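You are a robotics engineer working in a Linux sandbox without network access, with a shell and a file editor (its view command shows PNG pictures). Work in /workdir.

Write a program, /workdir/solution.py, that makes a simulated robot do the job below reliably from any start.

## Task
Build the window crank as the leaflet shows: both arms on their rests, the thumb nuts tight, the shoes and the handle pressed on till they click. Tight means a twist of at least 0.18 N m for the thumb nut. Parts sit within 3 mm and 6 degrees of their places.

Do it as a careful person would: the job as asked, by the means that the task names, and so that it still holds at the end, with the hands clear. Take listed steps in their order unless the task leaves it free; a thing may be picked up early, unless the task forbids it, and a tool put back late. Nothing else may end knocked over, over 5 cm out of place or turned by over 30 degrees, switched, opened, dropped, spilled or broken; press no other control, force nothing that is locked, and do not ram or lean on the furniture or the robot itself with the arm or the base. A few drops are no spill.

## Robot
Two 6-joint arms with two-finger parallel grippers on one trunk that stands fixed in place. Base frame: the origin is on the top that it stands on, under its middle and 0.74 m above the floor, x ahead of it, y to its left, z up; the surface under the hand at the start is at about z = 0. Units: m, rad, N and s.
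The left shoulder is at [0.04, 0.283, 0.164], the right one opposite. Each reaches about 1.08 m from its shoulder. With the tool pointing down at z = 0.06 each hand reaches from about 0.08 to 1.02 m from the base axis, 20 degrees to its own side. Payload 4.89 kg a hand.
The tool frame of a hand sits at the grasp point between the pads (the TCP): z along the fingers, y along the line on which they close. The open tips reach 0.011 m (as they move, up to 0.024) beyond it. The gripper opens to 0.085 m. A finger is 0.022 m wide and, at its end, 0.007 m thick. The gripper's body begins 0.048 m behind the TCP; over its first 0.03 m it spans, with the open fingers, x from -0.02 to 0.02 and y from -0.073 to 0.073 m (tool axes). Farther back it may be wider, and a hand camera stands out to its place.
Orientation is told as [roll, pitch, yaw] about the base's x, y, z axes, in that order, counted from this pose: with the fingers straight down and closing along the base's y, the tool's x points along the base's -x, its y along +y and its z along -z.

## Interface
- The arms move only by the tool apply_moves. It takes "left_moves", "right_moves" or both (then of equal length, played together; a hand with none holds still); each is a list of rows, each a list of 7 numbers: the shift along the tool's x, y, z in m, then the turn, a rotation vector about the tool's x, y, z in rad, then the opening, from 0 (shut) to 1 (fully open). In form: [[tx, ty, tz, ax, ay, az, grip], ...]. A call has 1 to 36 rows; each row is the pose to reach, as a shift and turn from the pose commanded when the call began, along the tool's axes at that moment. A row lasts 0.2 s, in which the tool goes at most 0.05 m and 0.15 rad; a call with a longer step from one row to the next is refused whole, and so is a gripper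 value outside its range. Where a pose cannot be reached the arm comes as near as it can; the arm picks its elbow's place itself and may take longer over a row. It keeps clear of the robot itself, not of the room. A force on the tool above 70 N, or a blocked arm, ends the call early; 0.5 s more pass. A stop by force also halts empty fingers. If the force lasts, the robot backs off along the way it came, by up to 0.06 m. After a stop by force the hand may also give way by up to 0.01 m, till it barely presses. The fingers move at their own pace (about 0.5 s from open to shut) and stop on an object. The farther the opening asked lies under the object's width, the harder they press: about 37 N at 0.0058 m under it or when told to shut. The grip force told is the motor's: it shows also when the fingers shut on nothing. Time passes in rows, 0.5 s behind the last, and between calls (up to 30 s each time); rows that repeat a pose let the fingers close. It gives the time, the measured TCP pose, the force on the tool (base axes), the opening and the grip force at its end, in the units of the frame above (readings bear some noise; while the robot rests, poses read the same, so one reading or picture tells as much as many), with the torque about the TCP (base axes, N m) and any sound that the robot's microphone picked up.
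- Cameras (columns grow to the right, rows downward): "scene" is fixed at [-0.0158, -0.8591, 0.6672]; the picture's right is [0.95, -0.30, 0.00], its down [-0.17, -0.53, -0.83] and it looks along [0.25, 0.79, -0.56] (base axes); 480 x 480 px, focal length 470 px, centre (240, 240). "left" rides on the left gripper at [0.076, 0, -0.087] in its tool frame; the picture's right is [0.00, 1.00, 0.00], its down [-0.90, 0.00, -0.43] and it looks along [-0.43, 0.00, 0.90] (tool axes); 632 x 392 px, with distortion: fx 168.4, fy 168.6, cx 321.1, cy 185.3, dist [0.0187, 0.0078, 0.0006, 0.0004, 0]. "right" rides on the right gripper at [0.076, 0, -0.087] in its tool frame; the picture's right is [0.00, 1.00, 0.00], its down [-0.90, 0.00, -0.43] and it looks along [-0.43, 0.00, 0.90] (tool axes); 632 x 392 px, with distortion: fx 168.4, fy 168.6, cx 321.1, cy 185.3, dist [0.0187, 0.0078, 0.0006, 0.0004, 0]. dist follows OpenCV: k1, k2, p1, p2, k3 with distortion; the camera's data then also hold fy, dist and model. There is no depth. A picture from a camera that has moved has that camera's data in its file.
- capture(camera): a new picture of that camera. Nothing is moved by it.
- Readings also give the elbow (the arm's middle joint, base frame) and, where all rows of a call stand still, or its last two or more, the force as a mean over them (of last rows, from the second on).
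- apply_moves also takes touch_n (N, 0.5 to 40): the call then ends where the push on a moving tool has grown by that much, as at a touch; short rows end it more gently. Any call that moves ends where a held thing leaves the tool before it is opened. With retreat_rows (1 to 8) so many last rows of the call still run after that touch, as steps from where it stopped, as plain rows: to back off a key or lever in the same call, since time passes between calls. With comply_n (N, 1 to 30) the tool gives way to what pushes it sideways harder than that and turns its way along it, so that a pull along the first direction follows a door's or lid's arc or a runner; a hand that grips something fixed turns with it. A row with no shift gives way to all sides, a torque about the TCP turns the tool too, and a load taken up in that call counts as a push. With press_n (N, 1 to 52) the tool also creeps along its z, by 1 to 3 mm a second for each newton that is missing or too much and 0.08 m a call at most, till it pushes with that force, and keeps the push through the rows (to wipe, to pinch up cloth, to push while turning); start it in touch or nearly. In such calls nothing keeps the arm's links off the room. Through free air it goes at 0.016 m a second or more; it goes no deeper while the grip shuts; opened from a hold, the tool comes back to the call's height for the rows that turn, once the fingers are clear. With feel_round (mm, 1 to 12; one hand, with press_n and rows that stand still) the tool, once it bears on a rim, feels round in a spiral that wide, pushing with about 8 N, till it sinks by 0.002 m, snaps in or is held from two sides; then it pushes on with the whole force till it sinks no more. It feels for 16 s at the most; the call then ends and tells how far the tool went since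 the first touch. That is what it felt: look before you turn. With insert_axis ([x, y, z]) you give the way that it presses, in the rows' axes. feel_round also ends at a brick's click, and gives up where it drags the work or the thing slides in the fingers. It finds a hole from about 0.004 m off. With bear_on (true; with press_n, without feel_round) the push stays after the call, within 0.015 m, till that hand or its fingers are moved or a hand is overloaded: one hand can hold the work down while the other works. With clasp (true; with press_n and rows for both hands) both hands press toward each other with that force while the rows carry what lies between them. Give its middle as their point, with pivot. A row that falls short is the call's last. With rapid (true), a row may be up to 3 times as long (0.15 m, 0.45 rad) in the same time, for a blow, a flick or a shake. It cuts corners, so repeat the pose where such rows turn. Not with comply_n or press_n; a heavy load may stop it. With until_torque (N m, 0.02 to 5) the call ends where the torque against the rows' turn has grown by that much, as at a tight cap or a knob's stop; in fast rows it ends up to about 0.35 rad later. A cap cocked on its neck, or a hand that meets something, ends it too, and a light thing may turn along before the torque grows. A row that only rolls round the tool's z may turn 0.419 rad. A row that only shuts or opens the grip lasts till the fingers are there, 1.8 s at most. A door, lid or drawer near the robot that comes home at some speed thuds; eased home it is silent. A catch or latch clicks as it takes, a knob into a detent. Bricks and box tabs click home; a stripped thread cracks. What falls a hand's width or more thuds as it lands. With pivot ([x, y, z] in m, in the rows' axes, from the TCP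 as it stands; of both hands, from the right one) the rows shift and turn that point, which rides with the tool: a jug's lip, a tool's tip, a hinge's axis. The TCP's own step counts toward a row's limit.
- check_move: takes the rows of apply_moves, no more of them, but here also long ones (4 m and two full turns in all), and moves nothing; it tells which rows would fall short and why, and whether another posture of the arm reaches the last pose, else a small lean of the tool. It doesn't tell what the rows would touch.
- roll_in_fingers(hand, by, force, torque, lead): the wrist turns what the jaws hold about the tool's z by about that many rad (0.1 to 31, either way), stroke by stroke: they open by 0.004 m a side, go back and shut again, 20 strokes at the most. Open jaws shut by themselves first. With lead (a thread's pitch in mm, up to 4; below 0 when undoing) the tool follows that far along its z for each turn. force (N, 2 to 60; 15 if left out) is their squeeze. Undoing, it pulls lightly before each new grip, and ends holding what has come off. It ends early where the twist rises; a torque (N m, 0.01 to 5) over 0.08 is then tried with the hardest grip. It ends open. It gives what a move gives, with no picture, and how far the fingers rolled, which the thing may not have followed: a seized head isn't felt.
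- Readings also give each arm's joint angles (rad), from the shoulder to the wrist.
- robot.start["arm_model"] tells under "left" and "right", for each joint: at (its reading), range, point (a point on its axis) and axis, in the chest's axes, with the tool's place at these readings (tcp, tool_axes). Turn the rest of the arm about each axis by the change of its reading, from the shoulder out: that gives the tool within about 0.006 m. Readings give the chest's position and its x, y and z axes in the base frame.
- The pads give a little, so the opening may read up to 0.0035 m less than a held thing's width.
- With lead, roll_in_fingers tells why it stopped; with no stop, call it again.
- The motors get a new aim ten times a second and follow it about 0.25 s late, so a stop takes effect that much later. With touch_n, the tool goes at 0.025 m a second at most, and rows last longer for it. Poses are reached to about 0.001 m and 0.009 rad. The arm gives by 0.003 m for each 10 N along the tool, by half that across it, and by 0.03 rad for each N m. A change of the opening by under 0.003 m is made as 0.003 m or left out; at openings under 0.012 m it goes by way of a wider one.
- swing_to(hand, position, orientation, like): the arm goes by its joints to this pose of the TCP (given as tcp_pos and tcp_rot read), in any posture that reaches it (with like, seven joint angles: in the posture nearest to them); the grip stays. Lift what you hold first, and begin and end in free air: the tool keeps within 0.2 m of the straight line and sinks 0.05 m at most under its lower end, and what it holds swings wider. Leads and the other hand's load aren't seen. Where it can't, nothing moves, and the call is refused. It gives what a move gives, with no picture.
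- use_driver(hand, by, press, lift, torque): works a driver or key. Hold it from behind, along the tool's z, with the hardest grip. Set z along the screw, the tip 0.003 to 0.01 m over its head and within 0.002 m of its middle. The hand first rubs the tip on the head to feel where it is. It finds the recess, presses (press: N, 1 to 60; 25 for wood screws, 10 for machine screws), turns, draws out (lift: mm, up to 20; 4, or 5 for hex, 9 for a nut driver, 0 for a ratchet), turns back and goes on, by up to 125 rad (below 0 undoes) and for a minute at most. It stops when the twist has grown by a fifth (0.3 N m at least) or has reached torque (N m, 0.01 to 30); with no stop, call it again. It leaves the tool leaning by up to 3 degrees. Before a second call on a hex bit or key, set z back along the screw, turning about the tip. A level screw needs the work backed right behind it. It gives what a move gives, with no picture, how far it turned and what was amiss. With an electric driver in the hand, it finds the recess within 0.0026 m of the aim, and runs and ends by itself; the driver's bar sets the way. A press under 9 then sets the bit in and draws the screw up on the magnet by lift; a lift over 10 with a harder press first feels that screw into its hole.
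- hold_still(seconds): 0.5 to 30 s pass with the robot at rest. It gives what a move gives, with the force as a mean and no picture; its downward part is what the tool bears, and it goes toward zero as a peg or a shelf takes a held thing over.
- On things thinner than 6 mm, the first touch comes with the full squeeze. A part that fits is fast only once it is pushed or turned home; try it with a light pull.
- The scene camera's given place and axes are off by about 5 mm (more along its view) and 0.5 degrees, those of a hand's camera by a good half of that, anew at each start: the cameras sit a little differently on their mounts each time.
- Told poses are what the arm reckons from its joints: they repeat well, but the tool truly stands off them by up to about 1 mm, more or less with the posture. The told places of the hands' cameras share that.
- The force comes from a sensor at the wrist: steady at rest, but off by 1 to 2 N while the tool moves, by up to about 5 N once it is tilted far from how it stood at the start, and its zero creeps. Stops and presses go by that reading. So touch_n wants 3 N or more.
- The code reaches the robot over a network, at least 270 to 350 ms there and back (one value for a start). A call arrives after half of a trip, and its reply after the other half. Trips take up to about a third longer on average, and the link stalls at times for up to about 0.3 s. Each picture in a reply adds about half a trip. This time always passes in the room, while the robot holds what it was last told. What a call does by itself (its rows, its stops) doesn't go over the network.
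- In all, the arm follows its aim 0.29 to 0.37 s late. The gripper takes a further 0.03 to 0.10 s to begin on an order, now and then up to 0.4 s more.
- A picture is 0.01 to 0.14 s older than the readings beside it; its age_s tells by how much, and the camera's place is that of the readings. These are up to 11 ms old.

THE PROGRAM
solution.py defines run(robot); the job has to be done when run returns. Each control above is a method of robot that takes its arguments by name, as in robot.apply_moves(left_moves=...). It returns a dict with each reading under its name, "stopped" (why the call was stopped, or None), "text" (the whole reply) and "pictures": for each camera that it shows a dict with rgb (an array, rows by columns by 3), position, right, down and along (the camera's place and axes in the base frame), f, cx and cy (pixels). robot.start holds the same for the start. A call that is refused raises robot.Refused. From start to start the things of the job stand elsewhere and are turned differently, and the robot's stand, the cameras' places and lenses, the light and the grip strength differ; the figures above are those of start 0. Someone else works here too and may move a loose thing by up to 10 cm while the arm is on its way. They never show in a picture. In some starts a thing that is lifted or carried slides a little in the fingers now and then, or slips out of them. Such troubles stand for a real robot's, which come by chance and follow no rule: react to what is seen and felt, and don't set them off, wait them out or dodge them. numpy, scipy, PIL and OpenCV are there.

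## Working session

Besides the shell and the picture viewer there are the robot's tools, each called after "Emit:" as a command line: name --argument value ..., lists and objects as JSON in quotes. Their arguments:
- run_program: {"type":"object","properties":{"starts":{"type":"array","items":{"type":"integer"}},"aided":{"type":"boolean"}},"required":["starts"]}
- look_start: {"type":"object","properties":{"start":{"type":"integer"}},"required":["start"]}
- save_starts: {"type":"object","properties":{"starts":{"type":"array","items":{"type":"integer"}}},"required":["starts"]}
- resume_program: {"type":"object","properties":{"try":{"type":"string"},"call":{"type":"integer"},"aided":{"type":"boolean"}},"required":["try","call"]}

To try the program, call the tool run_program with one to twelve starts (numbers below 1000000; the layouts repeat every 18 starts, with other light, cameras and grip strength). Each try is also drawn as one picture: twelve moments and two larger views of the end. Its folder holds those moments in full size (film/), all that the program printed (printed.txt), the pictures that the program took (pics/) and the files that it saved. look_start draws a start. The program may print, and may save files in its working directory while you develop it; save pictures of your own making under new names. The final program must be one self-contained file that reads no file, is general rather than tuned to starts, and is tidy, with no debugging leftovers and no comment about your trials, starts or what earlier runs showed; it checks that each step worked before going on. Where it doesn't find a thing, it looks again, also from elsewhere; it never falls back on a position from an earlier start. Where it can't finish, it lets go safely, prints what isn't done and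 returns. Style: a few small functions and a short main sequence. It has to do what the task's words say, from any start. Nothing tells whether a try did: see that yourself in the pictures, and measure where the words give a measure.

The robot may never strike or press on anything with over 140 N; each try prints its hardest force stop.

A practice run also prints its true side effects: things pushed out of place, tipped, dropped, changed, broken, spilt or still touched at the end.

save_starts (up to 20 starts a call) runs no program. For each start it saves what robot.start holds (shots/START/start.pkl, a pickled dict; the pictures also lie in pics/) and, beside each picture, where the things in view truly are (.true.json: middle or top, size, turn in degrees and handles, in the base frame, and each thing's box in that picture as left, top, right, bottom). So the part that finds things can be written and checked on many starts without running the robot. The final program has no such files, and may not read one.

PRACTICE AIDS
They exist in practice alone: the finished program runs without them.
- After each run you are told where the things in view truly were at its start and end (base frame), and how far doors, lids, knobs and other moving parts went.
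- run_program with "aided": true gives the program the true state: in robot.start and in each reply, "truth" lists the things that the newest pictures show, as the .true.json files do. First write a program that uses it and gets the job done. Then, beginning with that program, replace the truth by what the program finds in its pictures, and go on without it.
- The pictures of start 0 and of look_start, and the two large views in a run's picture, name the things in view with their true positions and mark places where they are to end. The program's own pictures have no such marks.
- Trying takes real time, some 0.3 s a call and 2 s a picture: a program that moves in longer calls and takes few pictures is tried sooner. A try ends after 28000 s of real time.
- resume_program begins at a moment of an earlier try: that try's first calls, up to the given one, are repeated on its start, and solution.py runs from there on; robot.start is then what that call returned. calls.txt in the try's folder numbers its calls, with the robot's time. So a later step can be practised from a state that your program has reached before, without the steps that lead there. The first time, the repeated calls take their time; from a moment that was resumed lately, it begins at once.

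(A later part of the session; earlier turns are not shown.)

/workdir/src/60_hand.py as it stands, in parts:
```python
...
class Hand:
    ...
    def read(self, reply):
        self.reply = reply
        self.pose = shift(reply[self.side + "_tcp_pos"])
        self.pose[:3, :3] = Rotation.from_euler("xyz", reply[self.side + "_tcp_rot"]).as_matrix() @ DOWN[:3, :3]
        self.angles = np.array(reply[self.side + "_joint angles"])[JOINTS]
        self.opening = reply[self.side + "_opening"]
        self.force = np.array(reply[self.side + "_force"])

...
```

View /tmp/a.png

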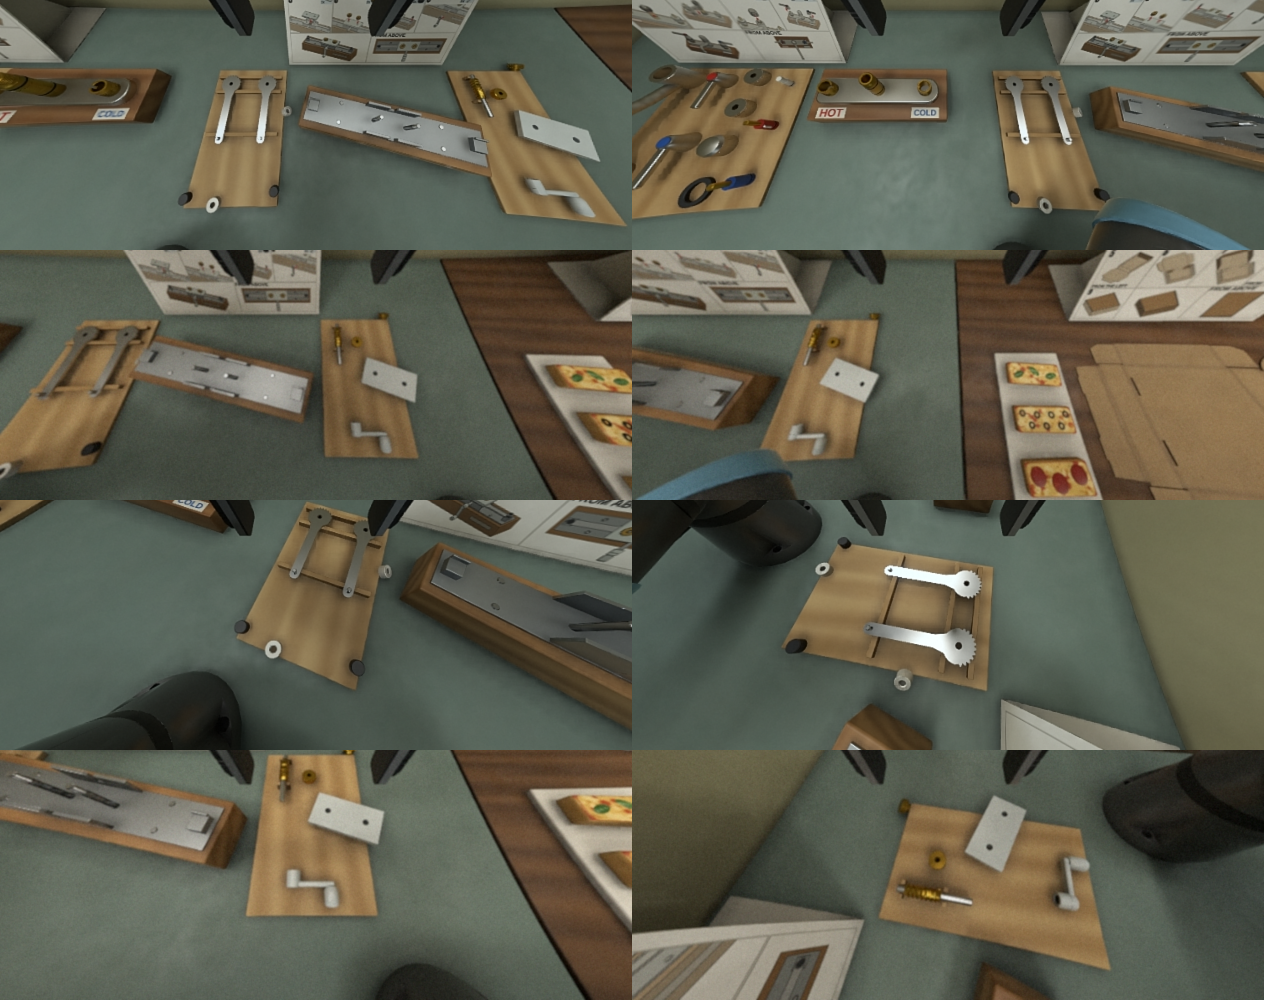

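```bash
cd /workdir && ls -la . src dev && wc -l src/* dev/*.py
```

```text
.:
total 68
drwxr-xr-x  8 agent agent  4096 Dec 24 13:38 .
drwxr-xr-x 22 root  root   4096 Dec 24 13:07 ..
drwxr-xr-x  2 agent agent  4096 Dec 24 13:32 dev
drwxr-xr-x  2 agent agent  4096 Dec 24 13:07 pics
drwxr-xr-x 25 agent agent  4096 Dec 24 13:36 runs
drwxr-xr-x 20 agent agent  4096 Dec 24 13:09 shots
-rw-r--r--  1 agent agent 24867 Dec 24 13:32 solution.py
drwxr-xr-x  2 agent agent  4096 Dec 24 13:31 src
drwxr-xr-x  3 agent agent  4096 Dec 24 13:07 start0
-rw-r--r--  1 agent agent   657 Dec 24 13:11 tab.py

dev:
total 52
drwxr-xr-x 2 agent agent 4096 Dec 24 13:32 .
drwxr-xr-x 8 agent agent 4096 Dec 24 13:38 ..
-rw-r--r-- 1 agent agent 2380 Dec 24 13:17 ba.py
-rw-r--r-- 1 agent agent 2793 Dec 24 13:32 collect.py
-rw-r--r-- 1 agent agent 5269 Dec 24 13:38 core0.py
-rw-r--r-- 1 agent agent 1115 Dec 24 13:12 ex.py
-rw-r--r-- 1 agent agent 1414 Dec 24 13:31 fake.py
-rw-r--r-- 1 agent agent 2406 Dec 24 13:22 mbase.py
-rw-r--r-- 1 agent agent 2198 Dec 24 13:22 pbase.pkl
-rw-r--r-- 1 agent agent 2377 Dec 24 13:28 probe.py
-rw-r--r-- 1 agent agent 1237 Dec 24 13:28 probe_h.py
-rw-r--r-- 1 agent agent 2009 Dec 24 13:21 v.py

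src:
total 40
drwxr-xr-x 2 agent agent 4096 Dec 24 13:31 .
drwxr-xr-x 8 agent agent 4096 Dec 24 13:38 ..
-rw-r--r-- 1 agent agent 1589 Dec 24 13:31 10_geometry.py
-rw-r--r-- 1 agent agent 4646 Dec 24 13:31 20_shape.py
-rw-r--r-- 1 agent agent 4604 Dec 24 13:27 50_arm.py
-rw-r--r-- 1 agent agent 3471 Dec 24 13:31 60_hand.py
-rw-r--r-- 1 agent agent 7764 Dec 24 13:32 70_cell.py
   78 src/10_geometry.py
  106 src/20_shape.py
   88 src/50_arm.py
   85 src/60_hand.py
  161 src/70_cell.py
   46 dev/ba.py
   50 dev/collect.py
   90 dev/core0.py
   26 dev/ex.py
   24 dev/fake.py
   35 dev/mbase.py
   49 dev/probe.py
   23 dev/probe_h.py
   37 dev/v.py
  898 total
```

```bash
cd /workdir && cat src/10_geometry.py src/20_shape.py src/50_arm.py
```

```text
import functools
import itertools

import cv2
import numpy as np
from scipy.spatial.transform import Rotation

MM = 0.001
DEG = np.pi / 180
X, Y, Z = np.eye(3)


# ---------------------------------------------------------------- frames (4 x 4 matrices)

def unit(v):
    return np.asarray(v, float) / np.linalg.norm(v)


def shift(x, y=None, z=None):
    T = np.eye(4)
    T[:3, 3] = x if y is None else (x, y, z)
    return T


def turn(vector):
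    T = np.eye(4)
    T[:3, :3] = cv2.Rodrigues(np.asarray(vector, float))[0]
    return T


def frame(origin, z, x):
    """The frame with this z axis whose x axis comes nearest to the given one."""
    z = unit(z)
    y = unit(np.cross(z, x))
    T = shift(origin)
    T[:3, :3] = np.array([np.cross(y, z), y, z]).T
    return T


def inv(T):
    return np.linalg.inv(T)


def carry(T, points):
    return np.asarray(points, float) @ T[:3, :3].T + T[:3, 3]


def rotvec(T):
    return Rotation.from_matrix(T[:3, :3]).as_rotvec()


def heading(angle):
    return np.array([np.cos(angle), np.sin(angle), 0.0])


def angle_between(a, b):
    return np.arccos(np.clip(unit(a) @ unit(b), -1, 1))


def square_to(v):
    return unit(np.cross(v, np.eye(3)[np.argmin(np.abs(v))]))


def distance(A, B):
    return np.linalg.norm(A[:3, 3] - B[:3, 3])


def nudged(T, step):
    """T shifted by step[:3] and turned about its origin by step[3:], both in the outer frame."""
    out = turn(step[3:]) @ T
    out[:3, 3] = T[:3, 3] + step[:3]
    return out


def difference(T, start):
    return np.r_[T[:3, 3] - start[:3, 3], rotvec(T @ inv(start))]


# ---------------------------------------------------------------- shapes

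class Shape:
    """A thing as boxes and rods, with points along the edges that a picture shows. Given in mm."""

    def __init__(self, spacing=1.5):
        self.spacing = spacing
        self.solids = []
        self.rods = []
        self.points = np.zeros((0, 3))
        self.tangents = np.zeros((0, 3))

    def _along(self, length):
        n = max(2, round(length / self.spacing))
        return (np.arange(n)[:, None] + 0.5) / n

    def _add(self, points, tangents):
        self.points = np.r_[self.points, points * MM]
        self.tangents = np.r_[self.tangents, np.broadcast_to(tangents, points.shape)]
        return self

    def line(self, *corners):
        corners = np.array(corners, float)
        for a, b in zip(corners, corners[1:]):
            self._add(a + self._along(np.linalg.norm(b - a)) * (b - a), unit(b - a))
        return self

    def ring(self, centre, axis, radius, start=0, sweep=360):
        u = square_to(axis) if sweep == 360 else X
        v = np.cross(axis, u)
        a = (start + sweep * self._along(sweep * DEG * radius)) * DEG
        return self._add(centre + radius * (np.cos(a) * u + np.sin(a) * v), np.cos(a) * v - np.sin(a) * u)

    def box(self, xs, ys, zs, edges=True):
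        low, high = np.sort(np.array([xs, ys, zs], float)).T
        self.solids.append((shift((low + high) / 2 * MM), (high - low) / 2 * MM, False))
        if edges:
            for a, b in itertools.combinations(itertools.product(xs, ys, zs), 2):
                if np.count_nonzero(np.subtract(a, b)) == 1:
                    self.line(a, b)
        return self

    def rod(self, a, b, radius, rims=(True, True), sides=True):
        a, b = np.array(a, float), np.array(b, float)
        axis, length = unit(b - a), np.linalg.norm(b - a)
        self.solids.append((frame((a + b) / 2 * MM, axis, square_to(axis)),
                            np.array([radius, radius, length / 2]) * MM, True))
        if sides:
            self.rods.append(((a + self._along(length) * (b - a)) * MM, axis, radius * MM))
        for end, shown in zip((a, b), rims):
            if shown:
                self.ring(end, axis, radius)
        return self

    def skin(self):
        """The corners of all solids."""
        corners = np.array(list(itertools.product((-1, 1), repeat=3)))
        return np.concatenate([carry(place, corners * half) for place, half, _ in self.solids])

    def size(self):
        return np.linalg.norm(self.skin, axis=1).max()

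    def edges(self, T, eye):
        """Points and tangents of all edges at pose T, with the rods' outlines as seen from eye."""
        eye = carry(inv(T), eye)
        points, tangents = [self.points], [self.tangents]
        for spine, axis, radius in self.rods:
            out = eye - spine[0] - (eye - spine[0]) @ axis * axis
            c = min(radius / np.linalg.norm(out), 1.0)
            for side in (-1, 1):
                rim = c * unit(out) + side * np.sqrt(1 - c * c) * np.cross(axis, unit(out))
                points.append(spine + radius * rim)
                tangents.append(np.broadcast_to(axis, spine.shape))
        return carry(T, np.concatenate(points)), np.concatenate(tangents) @ T[:3, :3].T

    def hides(self, T, points, eye, margin=-0.15 * MM):
        """Which of the points the shape at pose T hides from eye."""
        hidden = np.zeros(len(points), bool)
        for place, half, is_rod in self.solids:
            back = inv(T @ place)
            start = carry(back, points)
            way = carry(back, eye) - start + 1e-12
            half = half + margin
            ends = np.sort([(-half - start) / way, (half - start) / way], axis=0)
            enter, leave = np.maximum(ends[0].max(1), 0), np.minimum(ends[1].min(1), 1)
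            hit = enter < leave
            if is_rod:
                s, w = start[:, :2], way[:, :2]
                nearest = np.clip(-(s * w).sum(1) / (w * w).sum(1), enter, leave)
                hit &= np.linalg.norm(s + nearest[:, None] * w, axis=1) < half[0]
            hidden |= hit
        return hidden

    def clearance(self, T, points):
        """The distance of each point from the shape at pose T."""
        least = np.full(len(points), np.inf)
        for place, half, is_rod in self.solids:
            p = np.abs(carry(inv(T @ place), points))
            if is_rod:
                p[:, 0], p[:, 1] = np.hypot(p[:, 0], p[:, 1]), 0
            least = np.minimum(least, np.linalg.norm(np.maximum(p - half, 0), axis=1))
        return least


# ---------------------------------------------------------------- the arms' reach

DOWN = np.diag([-1.0, 1.0, -1.0, 1.0])
JOINTS = [0, 1, 3, 4, 5, 6]
PARKS = [np.array([pan, -0.3, 1.0, 0.7, np.pi / 2, 0.0]) for pan in (-0.7, 0.0, 0.55)]
HAND_BALLS = np.array([[0, 0, -0.085, 0.04], [0, 0.038, -0.07, 0.03], [0, -0.038, -0.07, 0.03],
                       [0.082, 0, -0.099, 0.032], [0.05, 0, -0.12, 0.025]])


def upright(position, yaw=0.0):
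    """A tool pose with the fingers straight down."""
    return shift(position) @ turn(yaw * Z) @ DOWN


def balls_along(a, b, radius, count):
    return np.c_[np.linspace(a, b, count), np.full(count, radius)]


def ball_gap(a, b):
    return (np.linalg.norm(a[:, None, :3] - b[None, :, :3], axis=2) - a[:, None, 3] - b[None, :, 3]).min()


class Arm:
    """The links of one arm. The left one is reckoned as the mirror image of a right one."""

    def __init__(self, start, side):
        model = start["arm_model"][side]
        self.mirror = np.diag([1.0, -1.0 if side == "left" else 1.0, 1.0, 1.0])
        points = carry(self.mirror, np.array(model["point"])[JOINTS] + start["chest position"])
        tcp = carry(self.mirror, np.add(model["tcp"], start["chest position"]))
        across = heading(model["at"][0] + np.pi / 2)
        flat = points - np.outer(points @ across, across)
        link = unit(carry(self.mirror, model["axis"][5]))
        self.root = points[0]
        self.offsets = (points - self.root) @ across
        self.upper, self.fore = np.linalg.norm(flat[2:4] - flat[1:3], axis=1)
        self.wrist = abs((points[5] - points[4]) @ link)
        self.tool = np.linalg.norm(np.cross(tcp - points[4], link))
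        self.limits = np.array(model["range"])[JOINTS] + [0.04, -0.04]

    def solve(self, T):
        """The joint angles for a tool pose, elbow up; None if it is out of reach."""
        T = self.mirror @ T @ self.mirror
        z = T[:3, 2]
        centre = T[:3, 3] - self.tool * z - self.root
        radius = np.hypot(*centre[:2])
        if radius < self.offsets[4] + 0.02:
            return None
        pan = np.arctan2(centre[1], centre[0]) - np.arcsin(self.offsets[4] / radius)
        forward, across = heading(pan), heading(pan + np.pi / 2)
        if abs(z @ across) > 0.93:
            return None
        link = unit(np.cross(z, across))
        out, up = (centre - self.wrist * link) @ np.c_[forward, Z]
        bend = (out ** 2 + up ** 2 - self.upper ** 2 - self.fore ** 2) / (2 * self.upper * self.fore)
        if abs(bend) > 0.97:
            return None
        bend = np.arccos(bend)
        lift = np.arctan2(out, up) - np.arctan2(self.fore * np.sin(bend), self.upper + self.fore * np.cos(bend))
        nod = lift + bend + np.arctan2(link[2], link @ forward)
        roll = np.arctan2(T[:3, 1] @ link, -T[:3, 0] @ link)
        angles = np.array([pan, lift, bend, nod, np.arccos(z @ across), roll])
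        return angles if ((self.limits[:, 0] < angles) & (angles < self.limits[:, 1])).all() else None

    def chain(self, angles):
        """The tool pose at these angles, and balls that fill the arm's root, its forearm and its hand."""
        pan, lift, bend, nod, swing, roll = angles
        forward, across = heading(pan), heading(pan + np.pi / 2)
        upper, fore, link = (np.sin(a) * forward + np.cos(a) * Z
                             for a in (lift, lift + bend, lift + bend - nod + np.pi / 2))
        z = np.cos(swing) * across + np.sin(swing) * np.cross(across, link)
        elbow = self.root + self.upper * upper
        wrist = elbow + self.fore * fore + self.offsets[3] * across
        knuckle = wrist + (self.offsets[4] - self.offsets[3]) * across
        centre = knuckle + self.wrist * link
        T = frame(centre + self.tool * z, z, -link) @ turn(roll * Z)
        side = self.offsets[1] * across
        root = np.r_[balls_along(self.root - 0.15 * Z, self.root + 0.02 * Z, 0.066, 5),
                     balls_along(self.root, self.root + 1.1 * side, 0.062, 4),
                     balls_along(self.root + side, elbow + side, 0.055, 10)]
        forearm = np.r_[balls_along(elbow + 1.1 * side, elbow, 0.062, 4), balls_along(elbow, wrist, 0.045, 10)]
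        hand = np.r_[balls_along(wrist - 0.02 * across, knuckle, 0.042, 4),
                     balls_along(knuckle - 0.02 * link, centre, 0.042, 4),
                     balls_along(centre - 0.02 * z, centre + 0.14 * z, 0.04, 5),
                     np.c_[carry(T, HAND_BALLS[:, :3]), HAND_BALLS[:, 3]]]
        return (self.mirror @ T @ self.mirror, *(balls @ self.mirror for balls in (root, forearm, hand)))
```

```bash
cd /workdir && cat src/60_hand.py src/70_cell.py dev/collect.py
```

```text
# ---------------------------------------------------------------- the hands

FULL = 0.085


class Trouble(Exception):
    """A step went wrong or cannot be done as things stand."""


def tip_reach(opening):
    """How far the finger tips stand beyond the TCP: they swing forward as they shut."""
    return np.sqrt(0.0575 ** 2 - (opening / 2 - 0.0057) ** 2) - 0.033


def finger_points(opening):
    """Points on the skin of both fingers, in the tool frame."""
    rows = [(0, 0), (7, 0), (0, 5), (7, 5), (0, 11), (7.5, 11), (0, 18), (9, 18), (0, 26), (15, 26),
            (0, 36), (24, 36), (32, 46), (34, 58)]
    points = np.array([(x, side * y, -z) for x in (-11, -5.5, 0, 5.5, 11) for y, z in rows for side in (-1, 1)]) * MM
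    points[:, 1] += np.tile([-opening / 2, opening / 2], len(points) // 2)
    return points + tip_reach(opening) * Z


def steps_needed(poses, step):
    gaps = np.array([difference(b, a) for a, b in zip(poses, poses[1:])])
    return max(np.linalg.norm(gaps[:, :3], axis=1).max() / step, np.linalg.norm(gaps[:, 3:], axis=1).max() / 0.13)


def straight(start, goal, step=0.04):
    count = max(1, int(np.ceil(steps_needed([start, goal], step))))
    return [nudged(start, difference(goal, start) * k / count) for k in range(1, count + 1)]


class Hand:
    def __init__(self, robot, side):
        self.robot, self.side = robot, side
        self.arm = Arm(robot.start, side)
        self.mount = np.eye(4)
        self.load = None
        self.gap = FULL
        self.read(robot.start)
        self.aim = self.pose

    def read(self, reply):
        self.reply = reply
        self.pose = shift(reply[self.side + "_tcp_pos"])
        self.pose[:3, :3] = Rotation.from_euler("xyz", reply[self.side + "_tcp_rot"]).as_matrix() @ DOWN[:3, :3]
        self.angles = np.array(reply[self.side + "_joint angles"])[JOINTS]
        self.opening = reply[self.side + "_opening"]
        self.force = np.array(reply[self.side + "_force"])

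    def follow(self, poses, **options):
        """Runs the poses as rows. Returns why the arm stopped, if it did."""
        for first in range(0, len(poses), 36):
            steps = [inv(self.aim) @ T for T in poses[first:first + 36]]
            rows = [[*map(float, T[:3, 3]), *map(float, rotvec(T)), float(self.gap / FULL)] for T in steps]
            self.read(self.robot.apply_moves(**{self.side + "_moves": rows}, **options))
            aim = self.aim @ steps[-1]
            error = difference(self.pose, aim)
            if self.reply["stopped"] or "press_n" in options or np.linalg.norm(error[:3]) > 3 * MM:
                self.aim = self.pose
            else:
                self.aim = nudged(aim, error * np.repeat([1.0 if distance(aim, self.aim) > 0.04 else 0.4, 0.3], 3))
            if self.reply["stopped"]:
                return self.reply["stopped"]
        return None

    def glide(self, goal, step=0.04, **options):
        return self.follow(straight(self.aim, goal, step), **options)

    def settle(self, goal, within=0.3 * MM):
        """Goes to the pose, and tries again while the joints' friction leaves the tool off it."""
        for _ in range(6):
            self.glide(goal)
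            if distance(self.pose, goal) < within:
                break

    def set_gap(self, gap):
        self.gap = float(np.clip(gap, 0, FULL))
        self.follow([self.aim])

    def look(self):
        return View(self.robot.capture(camera=self.side)["pictures"][self.side], self)


# ---------------------------------------------------------------- the workplace and ways through it

SKY = 0.17
MAST = np.r_[balls_along([0, 0, 0.03], [0, 0, 0.08], 0.06, 2), balls_along([0.04, 0, 0.09], [-0.08, 0, 0.09], 0.035, 4),
             balls_along([-0.01, 0, 0.1], [-0.2, 0, 1.0], 0.04, 16)]


class Thing:
    def __init__(self, kind, pose):
        self.kind, self.pose = kind, pose
        self.shape = SHAPES[kind]
        self.placed = False

    @property
    def at(self):
        return self.pose[:3, 3]


class Cell:
    def __init__(self, robot):
        self.hands = [Hand(robot, side) for side in ("left", "right")]
        self.things = []
        self.dice = np.random.default_rng(0)

    def other(self, hand):
        return self.hands[hand is self.hands[0]]

    def all(self, kind):
        return [thing for thing in self.things if thing.kind == kind]

    def room(self, balls, but=()):
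        """How far the balls keep from the table and from the known things."""
        least = (balls[:, 2] - balls[:, 3]).min()
        for thing in self.things:
            near = balls[np.linalg.norm(balls[:, :3] - thing.at, axis=1) - balls[:, 3] < thing.shape.size + 0.03]
            if len(near) and thing not in but:
                least = min(least, (thing.shape.clearance(thing.pose, near[:, :3]) - near[:, 3]).min())
        return least

    def clear(self, hand, angles, others, gap=None, margin=6 * MM, but=()):
        """Whether the arm at these angles is clear of the room, of itself and of the other arm in one of its postures."""
        if angles is None:
            return False
        T, root, forearm, front = hand.arm.chain(angles)
        points = finger_points(hand.opening if gap is None else gap)
        if hand.load and gap is None:
            points = np.r_[points, carry(hand.load.pose, hand.load.shape.skin)]
        fingers = np.c_[carry(T, points), np.zeros(len(points))]
        tool = np.r_[front[-10:], fingers[::9]]
        if ball_gap(root, np.r_[front, tool]) < 0.028 or ball_gap(forearm, tool) < 0.02:
            return False
        moving = np.r_[root[9:], forearm, front]
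        if ball_gap(MAST, np.r_[moving, tool]) < 0.025:
            return False
        if self.room(moving) < 8 * MM or self.room(fingers, but) < margin:
            return False
        arm = self.other(hand).arm
        return not others or any(ball_gap(np.r_[moving, tool], np.concatenate(arm.chain(q)[1:])) > 0.028 for q in others)

    def reaches(self, hand, T, **how):
        return all(self.clear(hand, hand.arm.solve(shift(lift * Z) @ T), PARKS, **how) for lift in (0, 0.04, 0.08))

    def rise(self, hand, T, others):
        """Rows from T straight up towards the travelling height, as far as they are clear."""
        rows = straight(T, shift((SKY + 0.03 - T[2, 3]) * Z) @ T, 0.035) if T[2, 3] < SKY + 0.02 else []
        return list(itertools.takewhile(lambda T: self.clear(hand, hand.arm.solve(T), others, margin=0), rows))

    def sweep(self, hand, stations, others):
        """Rows that go by the joints through the stations, high except near both ends. None if they are not clear."""
        ends = [hand.arm.chain(q)[0][:3, 3] for q in (stations[0], stations[-1])]
        rows = []
        for a, b in zip(stations, stations[1:]):
            count = int(10 * steps_needed([hand.arm.chain(q)[0] for q in np.linspace(a, b, 11)], 0.042)) + 1
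            for q in np.linspace(a, b, count + 1)[1:]:
                rows.append(hand.arm.chain(q)[0])
                x, y, z = rows[-1][:3, 3]
                floor = min([SKY] + [end[2] - 0.015 + 0.4 * np.hypot(x - end[0], y - end[1]) for end in ends])
                if z < floor or not self.clear(hand, q, others, margin=3 * MM):
                    return None
        return rows

    def route(self, hand, goal, others):
        """Rows to the goal: up, across and down, with detours where needed. None if no clear way is found."""
        start, end = hand.arm.solve(hand.aim), hand.arm.solve(goal)
        if not self.clear(hand, end, others, margin=3 * MM):
            return None
        if start is None:
            start = hand.angles
        rows = distance(hand.aim, goal) < 0.12 and self.sweep(hand, [start, end], others)
        if rows:
            return rows
        up, down = self.rise(hand, hand.aim, others), self.rise(hand, goal, others)
        start, end = (hand.arm.solve(rows[-1]) if rows else q for rows, q in ((up, start), (down, end)))
        for attempt in range(150):
            detour = []
            for share in np.sort(self.dice.random(min(2, -(-attempt // 40)))):
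                T = hand.arm.chain(start + share * (end - start))[0]
                detour.append(hand.arm.solve(shift(self.dice.normal([0.02, 0, 0.06], [0.07, 0.09, 0.06])) @ T))
            rows = all(q is not None for q in detour) and self.sweep(hand, [start, *detour, end], others)
            if rows:
                return up + rows + down[-2::-1] + [goal]
        return None

    def drive(self, hand, rows):
        if hand.follow(rows):
            raise Trouble(f"the {hand.side} hand was stopped on its way: {hand.reply['stopped']}")

    def park(self, hand, parks=PARKS):
        for park in parks:
            rows = self.route(hand, hand.arm.chain(park)[0], [self.other(hand).angles])
            if rows:
                self.drive(hand, rows)
                return True
        return False

    def travel(self, hand, goal, then=()):
        """Takes the hand to the goal, after the other arm has made room for it and for the poses to follow."""
        other = self.other(hand)

        def way(posture):
            poses = [hand.arm.solve(T) for T in then]
            if all(q is not None and ball_gap(*(np.concatenate(arm.chain(angles)[1:]) for arm, angles in
                                                ((hand.arm, q), (other.arm, posture)))) > 0.028 for q in poses):
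                return self.route(hand, goal, [posture])

        for last in (False, True):
            rows = way(other.angles)
            if rows:
                return self.drive(hand, rows)
            for park in PARKS:
                rows = way(park)
                if rows and self.park(other, [park]):
                    return self.drive(hand, rows)
            if last or not self.park(hand):
                raise Trouble(f"there is no clear way for the {hand.side} hand")

    def viewpoint(self, point, reach, hands=None, unlike=(), ray=22 * DEG):
        """A hand and a tool pose that show the point from this far, from another side than the given views."""
        options = []
        for hand, yaw, lean in itertools.product(hands or self.hands, np.arange(0, 360, 20) * DEG, (0, -20, 20, -40)):
            T = turn(yaw * Z) @ turn(lean * DEG * Y) @ DOWN
            sight = T[:3, :3] @ [-np.sin(ray), 0, np.cos(ray)]
            T = shift(point - reach * sight) @ T @ shift(-MOUNT[:3, 3])
            angles = hand.arm.solve(T)
            if angles is not None:
                alike = sum(max(0, 0.6 - angle_between(sight, point - view.eye)) for view in unlike)
                options.append((8 * alike + abs(lean) / 25 + 0.15 * np.abs(angles - hand.angles).sum(), hand, T))
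        for _, hand, T in sorted(options, key=lambda option: option[0]):
            if self.reaches(hand, T, margin=12 * MM):
                return hand, T
        return None, None

    def look_at(self, point, reach, hands=None, unlike=(), **how):
        for further in (0, 0.03, 0.07, 0.15):
            hand, T = self.viewpoint(point, reach + further, hands, unlike, **how)
            if hand:
                self.travel(hand, T)
                return hand.look()
        raise Trouble(f"no hand can look at {np.round(point, 3)}")


import pickle
MOUNT=frame([0.0762,0,-0.0865],[-0.4305,0,0.9026],Y)
LOG=[];TRUTH={}
class View:
    def __init__(s,pic,hand): s.eye=pic['position'];s.d=dict(pic=pic,side=hand.side,opening=hand.opening,pose=hand.pose,angles=[h.angles for h in CELL.hands]);LOG.append(s.d)
    def tag(s,t): s.d['tag']=t;return s
SHAPES={'base':Shape().box((-180,180),(-45,45),(0,90),False).box((-40,40),(-5,5),(0,113),False),'leaflet':Shape(),'low':Shape().box((-80,80),(-40,40),(0,36),False),'faucet':Shape().box((-150,150),(-60,60),(0,142),False)}
for i in range(13): SHAPES['leaflet'].box((-210,210),(-96+i*10.3,130),(0,20.4*(i+1)),False)
class Rec:
    def __init__(s,r): s.r=r;s.start=r.start;s.note(r.start)
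    def note(s,d):
        for t in d.get('truth') or []: TRUTH[(t['name'],tuple(t['centre']))]=t
    def __getattr__(s,n):
        def f(**k):
            d=getattr(s.r,n)(**k);s.note(d);return d
        return f
def run(robot):
    global CELL
    robot=Rec(robot);cell=CELL=Cell(robot);L,R=cell.hands
    try:
        for h in cell.hands:
            h.glide(shift(-0.03,0,max(0,.36-h.pose[2,3]))@h.pose)
        for h in cell.hands:
            sg=1 if h is L else -1
            for p in ((.37,.17,.34),(.37,.55,.34)):
                cell.travel(h,upright([p[0],sg*p[1],p[2]]));h.look().tag('survey')
            cell.park(h)
        T=list(TRUTH.values())
        get=lambda n:[t for t in T if t['name']==n]
        at=lambda t:shift(t['centre'][0],t['centre'][1],0)@turn(t['yaw']*DEG*Z)
        b=get('crank operator base')[0];B=at(b)
        cell.things=[Thing('base',B)]+[Thing('leaflet',at(t)) for t in get('leaflet')]+[Thing('low',at(t)) for t in get('gear arm')+get('gear cover')]+[Thing('faucet',at(t)) for t in get('faucet body')]
        for h in cell.hands:
            vs=[]
            for k in range(4): vs.append(cell.look_at(B[:3,3]+0.08*Z,(0.2,0.17,0.17,0.17)[k],[h],vs,ray=25*DEG).tag('cal'))
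            cell.park(h)
        for n in ('gear parts board','worm parts board'):
            if not get(n): continue
            t=get(n)[0];vs=[]
            for y in (-70,70): vs.append(cell.look_at(carry(at(t),[0,y*MM,0.01]),0.27,None,vs,ray=10*DEG).tag('board'))
        T=list(TRUTH.values())
        for n in ('bushing','slide shoe','gear arm','worm shaft','gear cover','thumb nut','crank handle'):
            for t in get(n):
                vs=[]
                for k in range(2):
                    v=cell.look_at(np.array(t['centre']),0.19 if n in('gear arm','gear cover') else 0.145,[h for h in cell.hands if h.side==vs[0].d['side']] if vs else None,vs)
                    vs.append(v.tag((n,tuple(t['centre']))))
    finally:
        pickle.dump(dict(log=LOG,truth=list(TRUTH.values()),start=robot.start),open('data.pkl','wb'))
        print(len(LOG),len(TRUTH))
```

```bash
cd /workdir && cat dev/core0.py dev/mbase.py dev/v.py
```

```text
exec(open('/workdir/src/10_geometry.py').read())
exec(open('/workdir/src/20_shape.py').read())
import pickle
TONES=np.array([[.33,.34,.33],[1.,-1.,0],[.5,.5,-1.]],np.float32)
def tip_reach(w): return 0.011+np.sqrt(0.0575**2-(w/2-0.0057)**2)-0.044
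def gripper(w):
    s=Shape();t=tip_reach(w)/MM;h=w/2/MM
    for k in(-1,1):
        s.box((-11,11),(k*h,k*(h+7)),(t-37.5,t),False)
        s.box((-14,14),(k*(h+3),k*(h+18)),(t-45,t-18),False)
        s.box((-20,20),(k*(h-4),k*75),(-110,t-37),False)
    return s.box((-38,38),(-45,45),(-140,-48),False)
class V:
    def __init__(s,c,w=0.0853,name=''):
        A=np.array([c['right'],c['down'],c['along']]).T;u,_,v=np.linalg.svd(A)
        s.told=shift(c['position']);s.told[:3,:3]=u@v;s.c=c;s.name=name
        s.tool=s.told@inv(MOUNT);s.set(np.zeros(6));s.rgb=c['rgb']
        t=cv2.GaussianBlur(c['rgb'].astype(np.float32)@TONES.T,(0,0),0.8)
        s.gx=cv2.Sobel(t,-1,1,0,scale=1/8);s.gy=cv2.Sobel(t,-1,0,1,scale=1/8);s.grip=gripper(w);s.w=w
    def set(s,x,j=np.zeros(6),k=np.zeros(4)):
        s.T=nudged(s.told@shift(x[:3])@turn(x[3:6]),j);s.eye=s.T[:3,3];s.k=k
    def project(s,P):
        c=s.c;Q=carry(inv(s.T),P);z=np.maximum(Q[...,2],1e-3);x=Q[...,0]/z;y=Q[...,1]/z
        k1,k2,p1,p2,k3=c['dist'];r2=np.minimum(x*x+y*y,9);g=1+(k1+s.k[3])*r2+k2*r2**2
        return np.stack([(c['f']+s.k[2])*(x*g+2*p1*x*y+p2*(r2+2*x*x))+c['cx']+s.k[0],(c['fy']+s.k[2])*(y*g+p1*(r2+2*y*y)+2*p2*x*y)+c['cy']+s.k[1]],-1)
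    def find(s,sh,T,reach,own=False,others=()):
        P,Tn=sh.edges(T,s.eye);uv=s.project(P);t=s.project(P+1e-4*Tn)-uv;L=np.linalg.norm(t,axis=1);t/=L[:,None]+1e-12
        ok=(uv>3+reach).all(1)&(uv<np.array([628,388])-reach).all(1)&~sh.hides(T,P,s.eye)&(L>0.03)
        if not own: ok&=~s.grip.hides(s.tool,P,s.eye,2.5*MM)
        for o,To in others: ok&=~o.hides(To,P,s.eye,.5*MM)
        i=np.flatnonzero(ok);uv=uv[i];n=np.c_[-t[i,1],t[i,0]]
        if not len(i):return i,uv,n,np.zeros(0)
        d=np.arange(-reach-.5,reach+.6,.5);m=(uv[:,None]+d[None,:,None]*n[:,None]).astype(np.float32)
        g=cv2.remap(s.gx,m,None,1)*n[:,0,None,None]+cv2.remap(s.gy,m,None,1)*n[:,1,None,None]
        g=np.linalg.norm(g,axis=2);mid=g[:,1:-1]
        sc=np.where((mid>=g[:,:-2])&(mid>=g[:,2:]),mid*np.exp(-(d[1:-1]/reach)**2),0);k=sc.argmax(1);r=np.arange(len(k))
        a,b,c=g[r,k],g[r,k+1],g[r,k+2];off=d[k+1]+.25*(a-c)/np.minimum(a-2*b+c,-1e-6)
        w=np.where(sc[r,k]>0,b**2/(b**2+6**2),0)
        return i,uv+np.clip(off,-reach,reach)[:,None]*n,n,w
MOUNT=frame([0.0762,0,-0.0865],[-0.4305,0,0.9026],Y)
def loadv(p,w=0.0853): return V(list(pickle.load(open(p,'rb'))['pictures'].values())[0],w,p)
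def draw(v,items,P,w,h,z,gain=1.0):
    u0=np.round(v.project(np.array(P,float))-[w/2,h/2])
    M=np.array([[1/z,0,u0[0]],[0,1/z,u0[1]]])
    im=np.clip(cv2.warpAffine(v.rgb,M,(int(w*z),int(h*z)),flags=cv2.INTER_CUBIC|cv2.WARP_INVERSE_MAP)*gain,0,255).astype(np.uint8)
    for sh,T in items:
        Q,_=sh.edges(T,v.eye);Q=Q[~sh.hides(T,Q,v.eye)]
        for q in (v.project(Q)-u0)*z:
            if abs(q).max()<5000: cv2.circle(im,(int(q[0]*8),int(q[1]*8)),8,(255,0,255),-1,16,3)
    return im[::-1,::-1]
def grid(ims,n):
    ims=list(ims)
    while len(ims)%n: ims.append(ims[0]*0)
    return np.vstack([np.hstack(ims[i:i+n]) for i in range(0,len(ims),n)])
def save(n,im): cv2.imwrite(n,np.ascontiguousarray(im[...,::-1]) if im.ndim==3 else im)
def solve(p,sig,build,views,reaches=(4,3,2,1.5,1.5,1.2,1.2),show=True):
    """p: dict of parameters, sig: prior sigmas of the free ones; build(p) sets the views and gives [(shape,T,view,own)]"""
    p=dict(p);p0=dict(p);keys=list(sig)
    for reach in reaches:
        it=build(p);M=[v.find(sh,T,reach,own) for sh,T,v,own in it]
        def res(q):
            out=[]
            for (sh,T,v,own),(i,tg,n,w),N in zip(build(q),M,Ns):
                P=sh.edges(T,v.eye)[0]
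                if len(P)!=N: return None
                out.append(((v.project(P[i])-tg)*n).sum(1))
            return np.concatenate(out)
        Ns=[len(sh.edges(T,v.eye)[0]) for sh,T,v,own in it]
        r=res(p);w=np.concatenate([m[3] for m in M]);J=[]
        for k in keys:
            for h in (1e-3*sig[k],-1e-3*sig[k]):
                q=dict(p);q[k]+=h;rr=res(q)
                if rr is not None:break
            J.append((rr-r)/h)
        J=np.array(J).T;S=np.array([1/sig[k]**2 for k in keys]);d=np.zeros(len(keys));e=np.array([p[k]-p0[k] for k in keys])
        for _ in range(6):
            W=w/(1+((r+J@d)/(reach/3))**2)/0.6**2
            H=J.T@(J*W[:,None])+np.diag(S);d=-np.linalg.solve(H,J.T@(W*r)+S*e)
        for k,x in zip(keys,d):p[k]+=x
    sd=np.sqrt(np.diag(np.linalg.inv(H)));build(p)
    if show: print('n',len(r),'med',np.median(abs(r[w>.5])).round(3),' '.join(f'{k}={p[k]:.2f}({s:.2f})' for k,s in zip(keys,sd) if not k.startswith('_')))
    return p
def pose(p,n): return nudged(np.eye(4),np.array([p[n+k]*(MM if k in'xyz' else DEG) for k in 'xyzabc']))
def mkpose(n,xyz,abc): return {n+k:float(v) for k,v in zip('xyzabc',[*xyz,*abc])}
import glob
def data(s):
    d=pickle.load(open(glob.glob(f'/workdir/runs/00[78]_start{s}/data.pkl')[0],'rb'))
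    for e in d['log']:
        e['v']=V(e['pic'],e['opening']);e['v'].side=e['side']
    return d
exec(open('/workdir/dev/core0.py').read())
vs=[loadv(f'runs/004_start0/{n}.pkl') for n in 'b0 b1 b2 b3 b4 b5 w3 c1'.split()]
def base(p):
    s=Shape(3);g=lambda k:p[k]
    s.box((-180,180),(-45,45),(0,p['zw']),False)
    s.box((-p['pl'],p['pl']),(-p['pw'],p['pw']),(p['zw'],p['zp']),False)
    s.line(*[(a*p['pl'],b*p['pw'],p['zp']) for a,b in((1,1),(1,-1),(-1,-1),(-1,1),(1,1))])
    for k in(-1,1):
        for j in(-1,1):
            s.box((k*p['n'],k*p['wl']),(j*p['wi'],j*p['wo']),(p['zp'],p['wt']))
            s.rod((k*p['rx'],j*p['ry'],p['zp']),(k*p['rx'],j*p['ry'],p['rz']),p['rr'],(False,True),False)
        s.box((-p['n'],p['n']),(k*p['wi'],k*p['wo']),(p['zp'],p['nb']))
        s.rod((k*p['sx'],0,p['zp']),(k*p['sx'],0,98),p['sr'],(True,False))
        s.rod((k*p['sx'],0,100),(k*p['sx'],0,p['st']),p['sr2'],(False,True))
        s.box((k*p['e0'],k*p['e1']),(p['l1'],p['ey']),(p['zp'],p['et']))
        s.box((k*p['e0'],k*p['e1']),(p['l0'],p['l1']),(p['zp'],p['lt']))
    return s
shape=dict(zw=65,zp=68,pl=172,pw=30,n=6.5,wl=50,wi=25.5,wo=29.5,wt=91,rx=100,ry=20,rz=69.5,rr=4,nb=76,sx=31,sr=3,sr2=3.2,st=113,e0=146,e1=166,ey=10,et=80,l0=-12,l1=-10,lt=85)
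p=dict(shape,**mkpose('B',(333,-46,0),(0,0,-90)),**mkpose('C',(2.1,2.3,-5.6),(.43,-.18,.19)),cx=0.,cy=0.,f=0.,k1=0.)
sig={k:2. for k in shape if k!='zw'};sig.update(Bx=5,By=5,Bc=2,Cx=4,Cy=4,Cz=4,Ca=.5,Cb=.5,Cc=.5)
for i in range(len(vs)): p.update(mkpose(f'_{i}',(0,0,0),(0,0,0)))
def build(p):
    b=base(p);T=pose(p,'B')
    for i,v in enumerate(vs): v.set(np.array([p['C'+k]*(MM if k in'xyz' else DEG) for k in 'xyzabc']),np.array([p[f'_{i}'+k]*(MM if k in'xyz' else DEG) for k in 'xyzabc']),np.array([p['cx'],p['cy'],p['f'],p['k1']*.01]))
    return [(b,T,v,False) for v in vs]
if __name__=='__main__':
    p=solve(p,{k:sig[k] for k in sig if k[0] in'BC'},build,vs)
    p=solve(p,sig,build,vs)
    for i in range(len(vs)): sig.update({f'_{i}'+k:(.3 if k in 'xyz' else .05) for k in 'xyzabc'})
    p=solve(p,sig,build,vs)
    for i in range(len(vs)): print(np.round([p[f'_{i}'+k] for k in 'xyzabc'],2))
    pickle.dump(p,open('dev/pbase.pkl','wb'))
    it=[(base(p),pose(p,'B'))];B=[0.333,-0.046,0.08]
    save('/tmp/a.png',grid([draw(vs[1],it,B,200,130,3.5),draw(vs[2],it,B,200,130,3.5),draw(vs[3],it,B,200,130,3.5),draw(vs[4],it,[0.333,-0.19,0.08],200,130,3.5)],2))
    solve(p,dict(sig,cx=1,cy=1,f=1,k1=1),build,vs,(1.5,1.2,1.2))
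import pickle,numpy as np,cv2
def load(p):
    d=pickle.load(open(p,'rb'));return list(d['pictures'].values())[0]
def proj(c,P):
    Q=(np.asarray(P,float)-c['position'])@np.array([c['right'],c['down'],c['along']]).T
    x=Q[...,0]/Q[...,2];y=Q[...,1]/Q[...,2]
    k1,k2,p1,p2,k3=c.get('dist',np.zeros(5));r2=x*x+y*y
    g=1+k1*r2+k2*r2**2+k3*r2**3
    xd=x*g+2*p1*x*y+p2*(r2+2*x*x);yd=y*g+p1*(r2+2*y*y)+2*p2*x*y
    return np.stack([c['f']*xd+c['cx'],c.get('fy',c['f'])*yd+c['cy']],-1)
def ortho(c,o,u,v,w,h,res,off=-0.5):
    a=(np.arange(w)-w/2+.5)*res;b=(np.arange(h)-h/2+.5)*res
    P=np.array(o)+a[None,:,None]*np.array(u)+b[:,None,None]*np.array(v)
    m=(proj(c,P)+off).astype(np.float32)
    return cv2.remap(c['rgb'],m[...,0],m[...,1],cv2.INTER_CUBIC)
def save(n,im): cv2.imwrite(n,im[...,::-1] if im.ndim==3 else im)
def crop(c,P,w,h,z,gain=1.0):
    u,v=proj(c,P)
    im=cv2.getRectSubPix(c['rgb'],(w,h),(float(u),float(v)))[::-1,::-1]
    im=np.clip(im*gain,0,255).astype(np.uint8)
    return cv2.resize(im,None,fx=z,fy=z,interpolation=cv2.INTER_CUBIC)
def grid(ims,n):
    while len(ims)%n: ims.append(ims[0]*0)
    return np.vstack([np.hstack(ims[i:i+n]) for i in range(0,len(ims),n)])
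from scipy.spatial.transform import Rotation as Rot
def calib(c,x):
    c=dict(c);A=np.array([c['right'],c['down'],c['along']]).T;u,_,v=np.linalg.svd(A);A=u@v
    c['position']=c['position']+A@x[:3];A=A@Rot.from_rotvec(x[3:6]).as_matrix()
    c['right'],c['down'],c['along']=A.T;return c
def gridded(c,o,u,v,w,h,res=0.0002,gain=1.0,step=10):
    W=int(w/res);H=int(h/res)
    im=np.clip(ortho(c,o,u,v,W,H,res,0)*gain,0,255).astype(np.uint8)
    for k in range(-int(w*500/step),int(w*500/step)+1):
        x=int(W/2+k*step*.001/res);im[::4,min(x,W-1)]=(255,0,255);cv2.putText(im,str(k*step),(x+2,10),0,.35,(255,255,0))
    for k in range(-int(h*500/step),int(h*500/step)+1):
        y=int(H/2+k*step*.001/res);im[min(y,H-1),::4]=(255,0,255);cv2.putText(im,str(k*step),(0,y-2),0,.35,(255,255,0))
    return im
```

```bash
cd /workdir && ls pics runs runs/004_start0 start0/pics && python3 -c "
import json
print(open('shots/0/pics/'+sorted(__import__('os').listdir('shots/0/pics'))[0]).read()[:1500])
" ; ls shots/0 shots/0/pics
```

```text
pics:

runs:
002_start1
003_start0
004_start0
005_start0
006_start0
007_start18
007_start19
007_start20
007_start21
007_start22
007_start23
007_start24
007_start25
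007_start26
008_start27
008_start28
008_start29
008_start30
008_start31
008_start32
008_start33
008_start34
008_start35

runs/004_start0:
b0.pkl
b1.pkl
b2.pkl
b3.pkl
b4.pkl
b5.pkl
c0.pkl
c1.pkl
calls.txt
film
film.png
g0.pkl
g1.pkl
g2.pkl
g3.pkl
g4.pkl
h0.pkl
h1.pkl
n0.pkl
pics
printed.txt
s0.pkl
solution.py
w0.pkl
w1.pkl
w2.pkl
w3.pkl

start0/pics:
000_left.json
000_left.png
000_right.json
000_right.png
000_scene.json
000_scene.png
{"position": [0.441, 0.2177, 0.458], "right": [-0.001, 1.0, -0.0005], "down": [0.9033, 0.0011, 0.4289], "along": [0.4289, -0.0, -0.9033], "f": 168.4, "cx": 321.1, "cy": 185.3, "fy": 168.6, "dist": [0.0187, 0.0078, 0.0006, 0.0004, 0], "model": "radial", "age_s": 0.099}
shots/0:
pics
start.pkl

shots/0/pics:
000_left.json
000_left.png
000_left.true.json
000_right.json
000_right.png
000_right.true.json
000_scene.json
000_scene.png
000_scene.true.json
```

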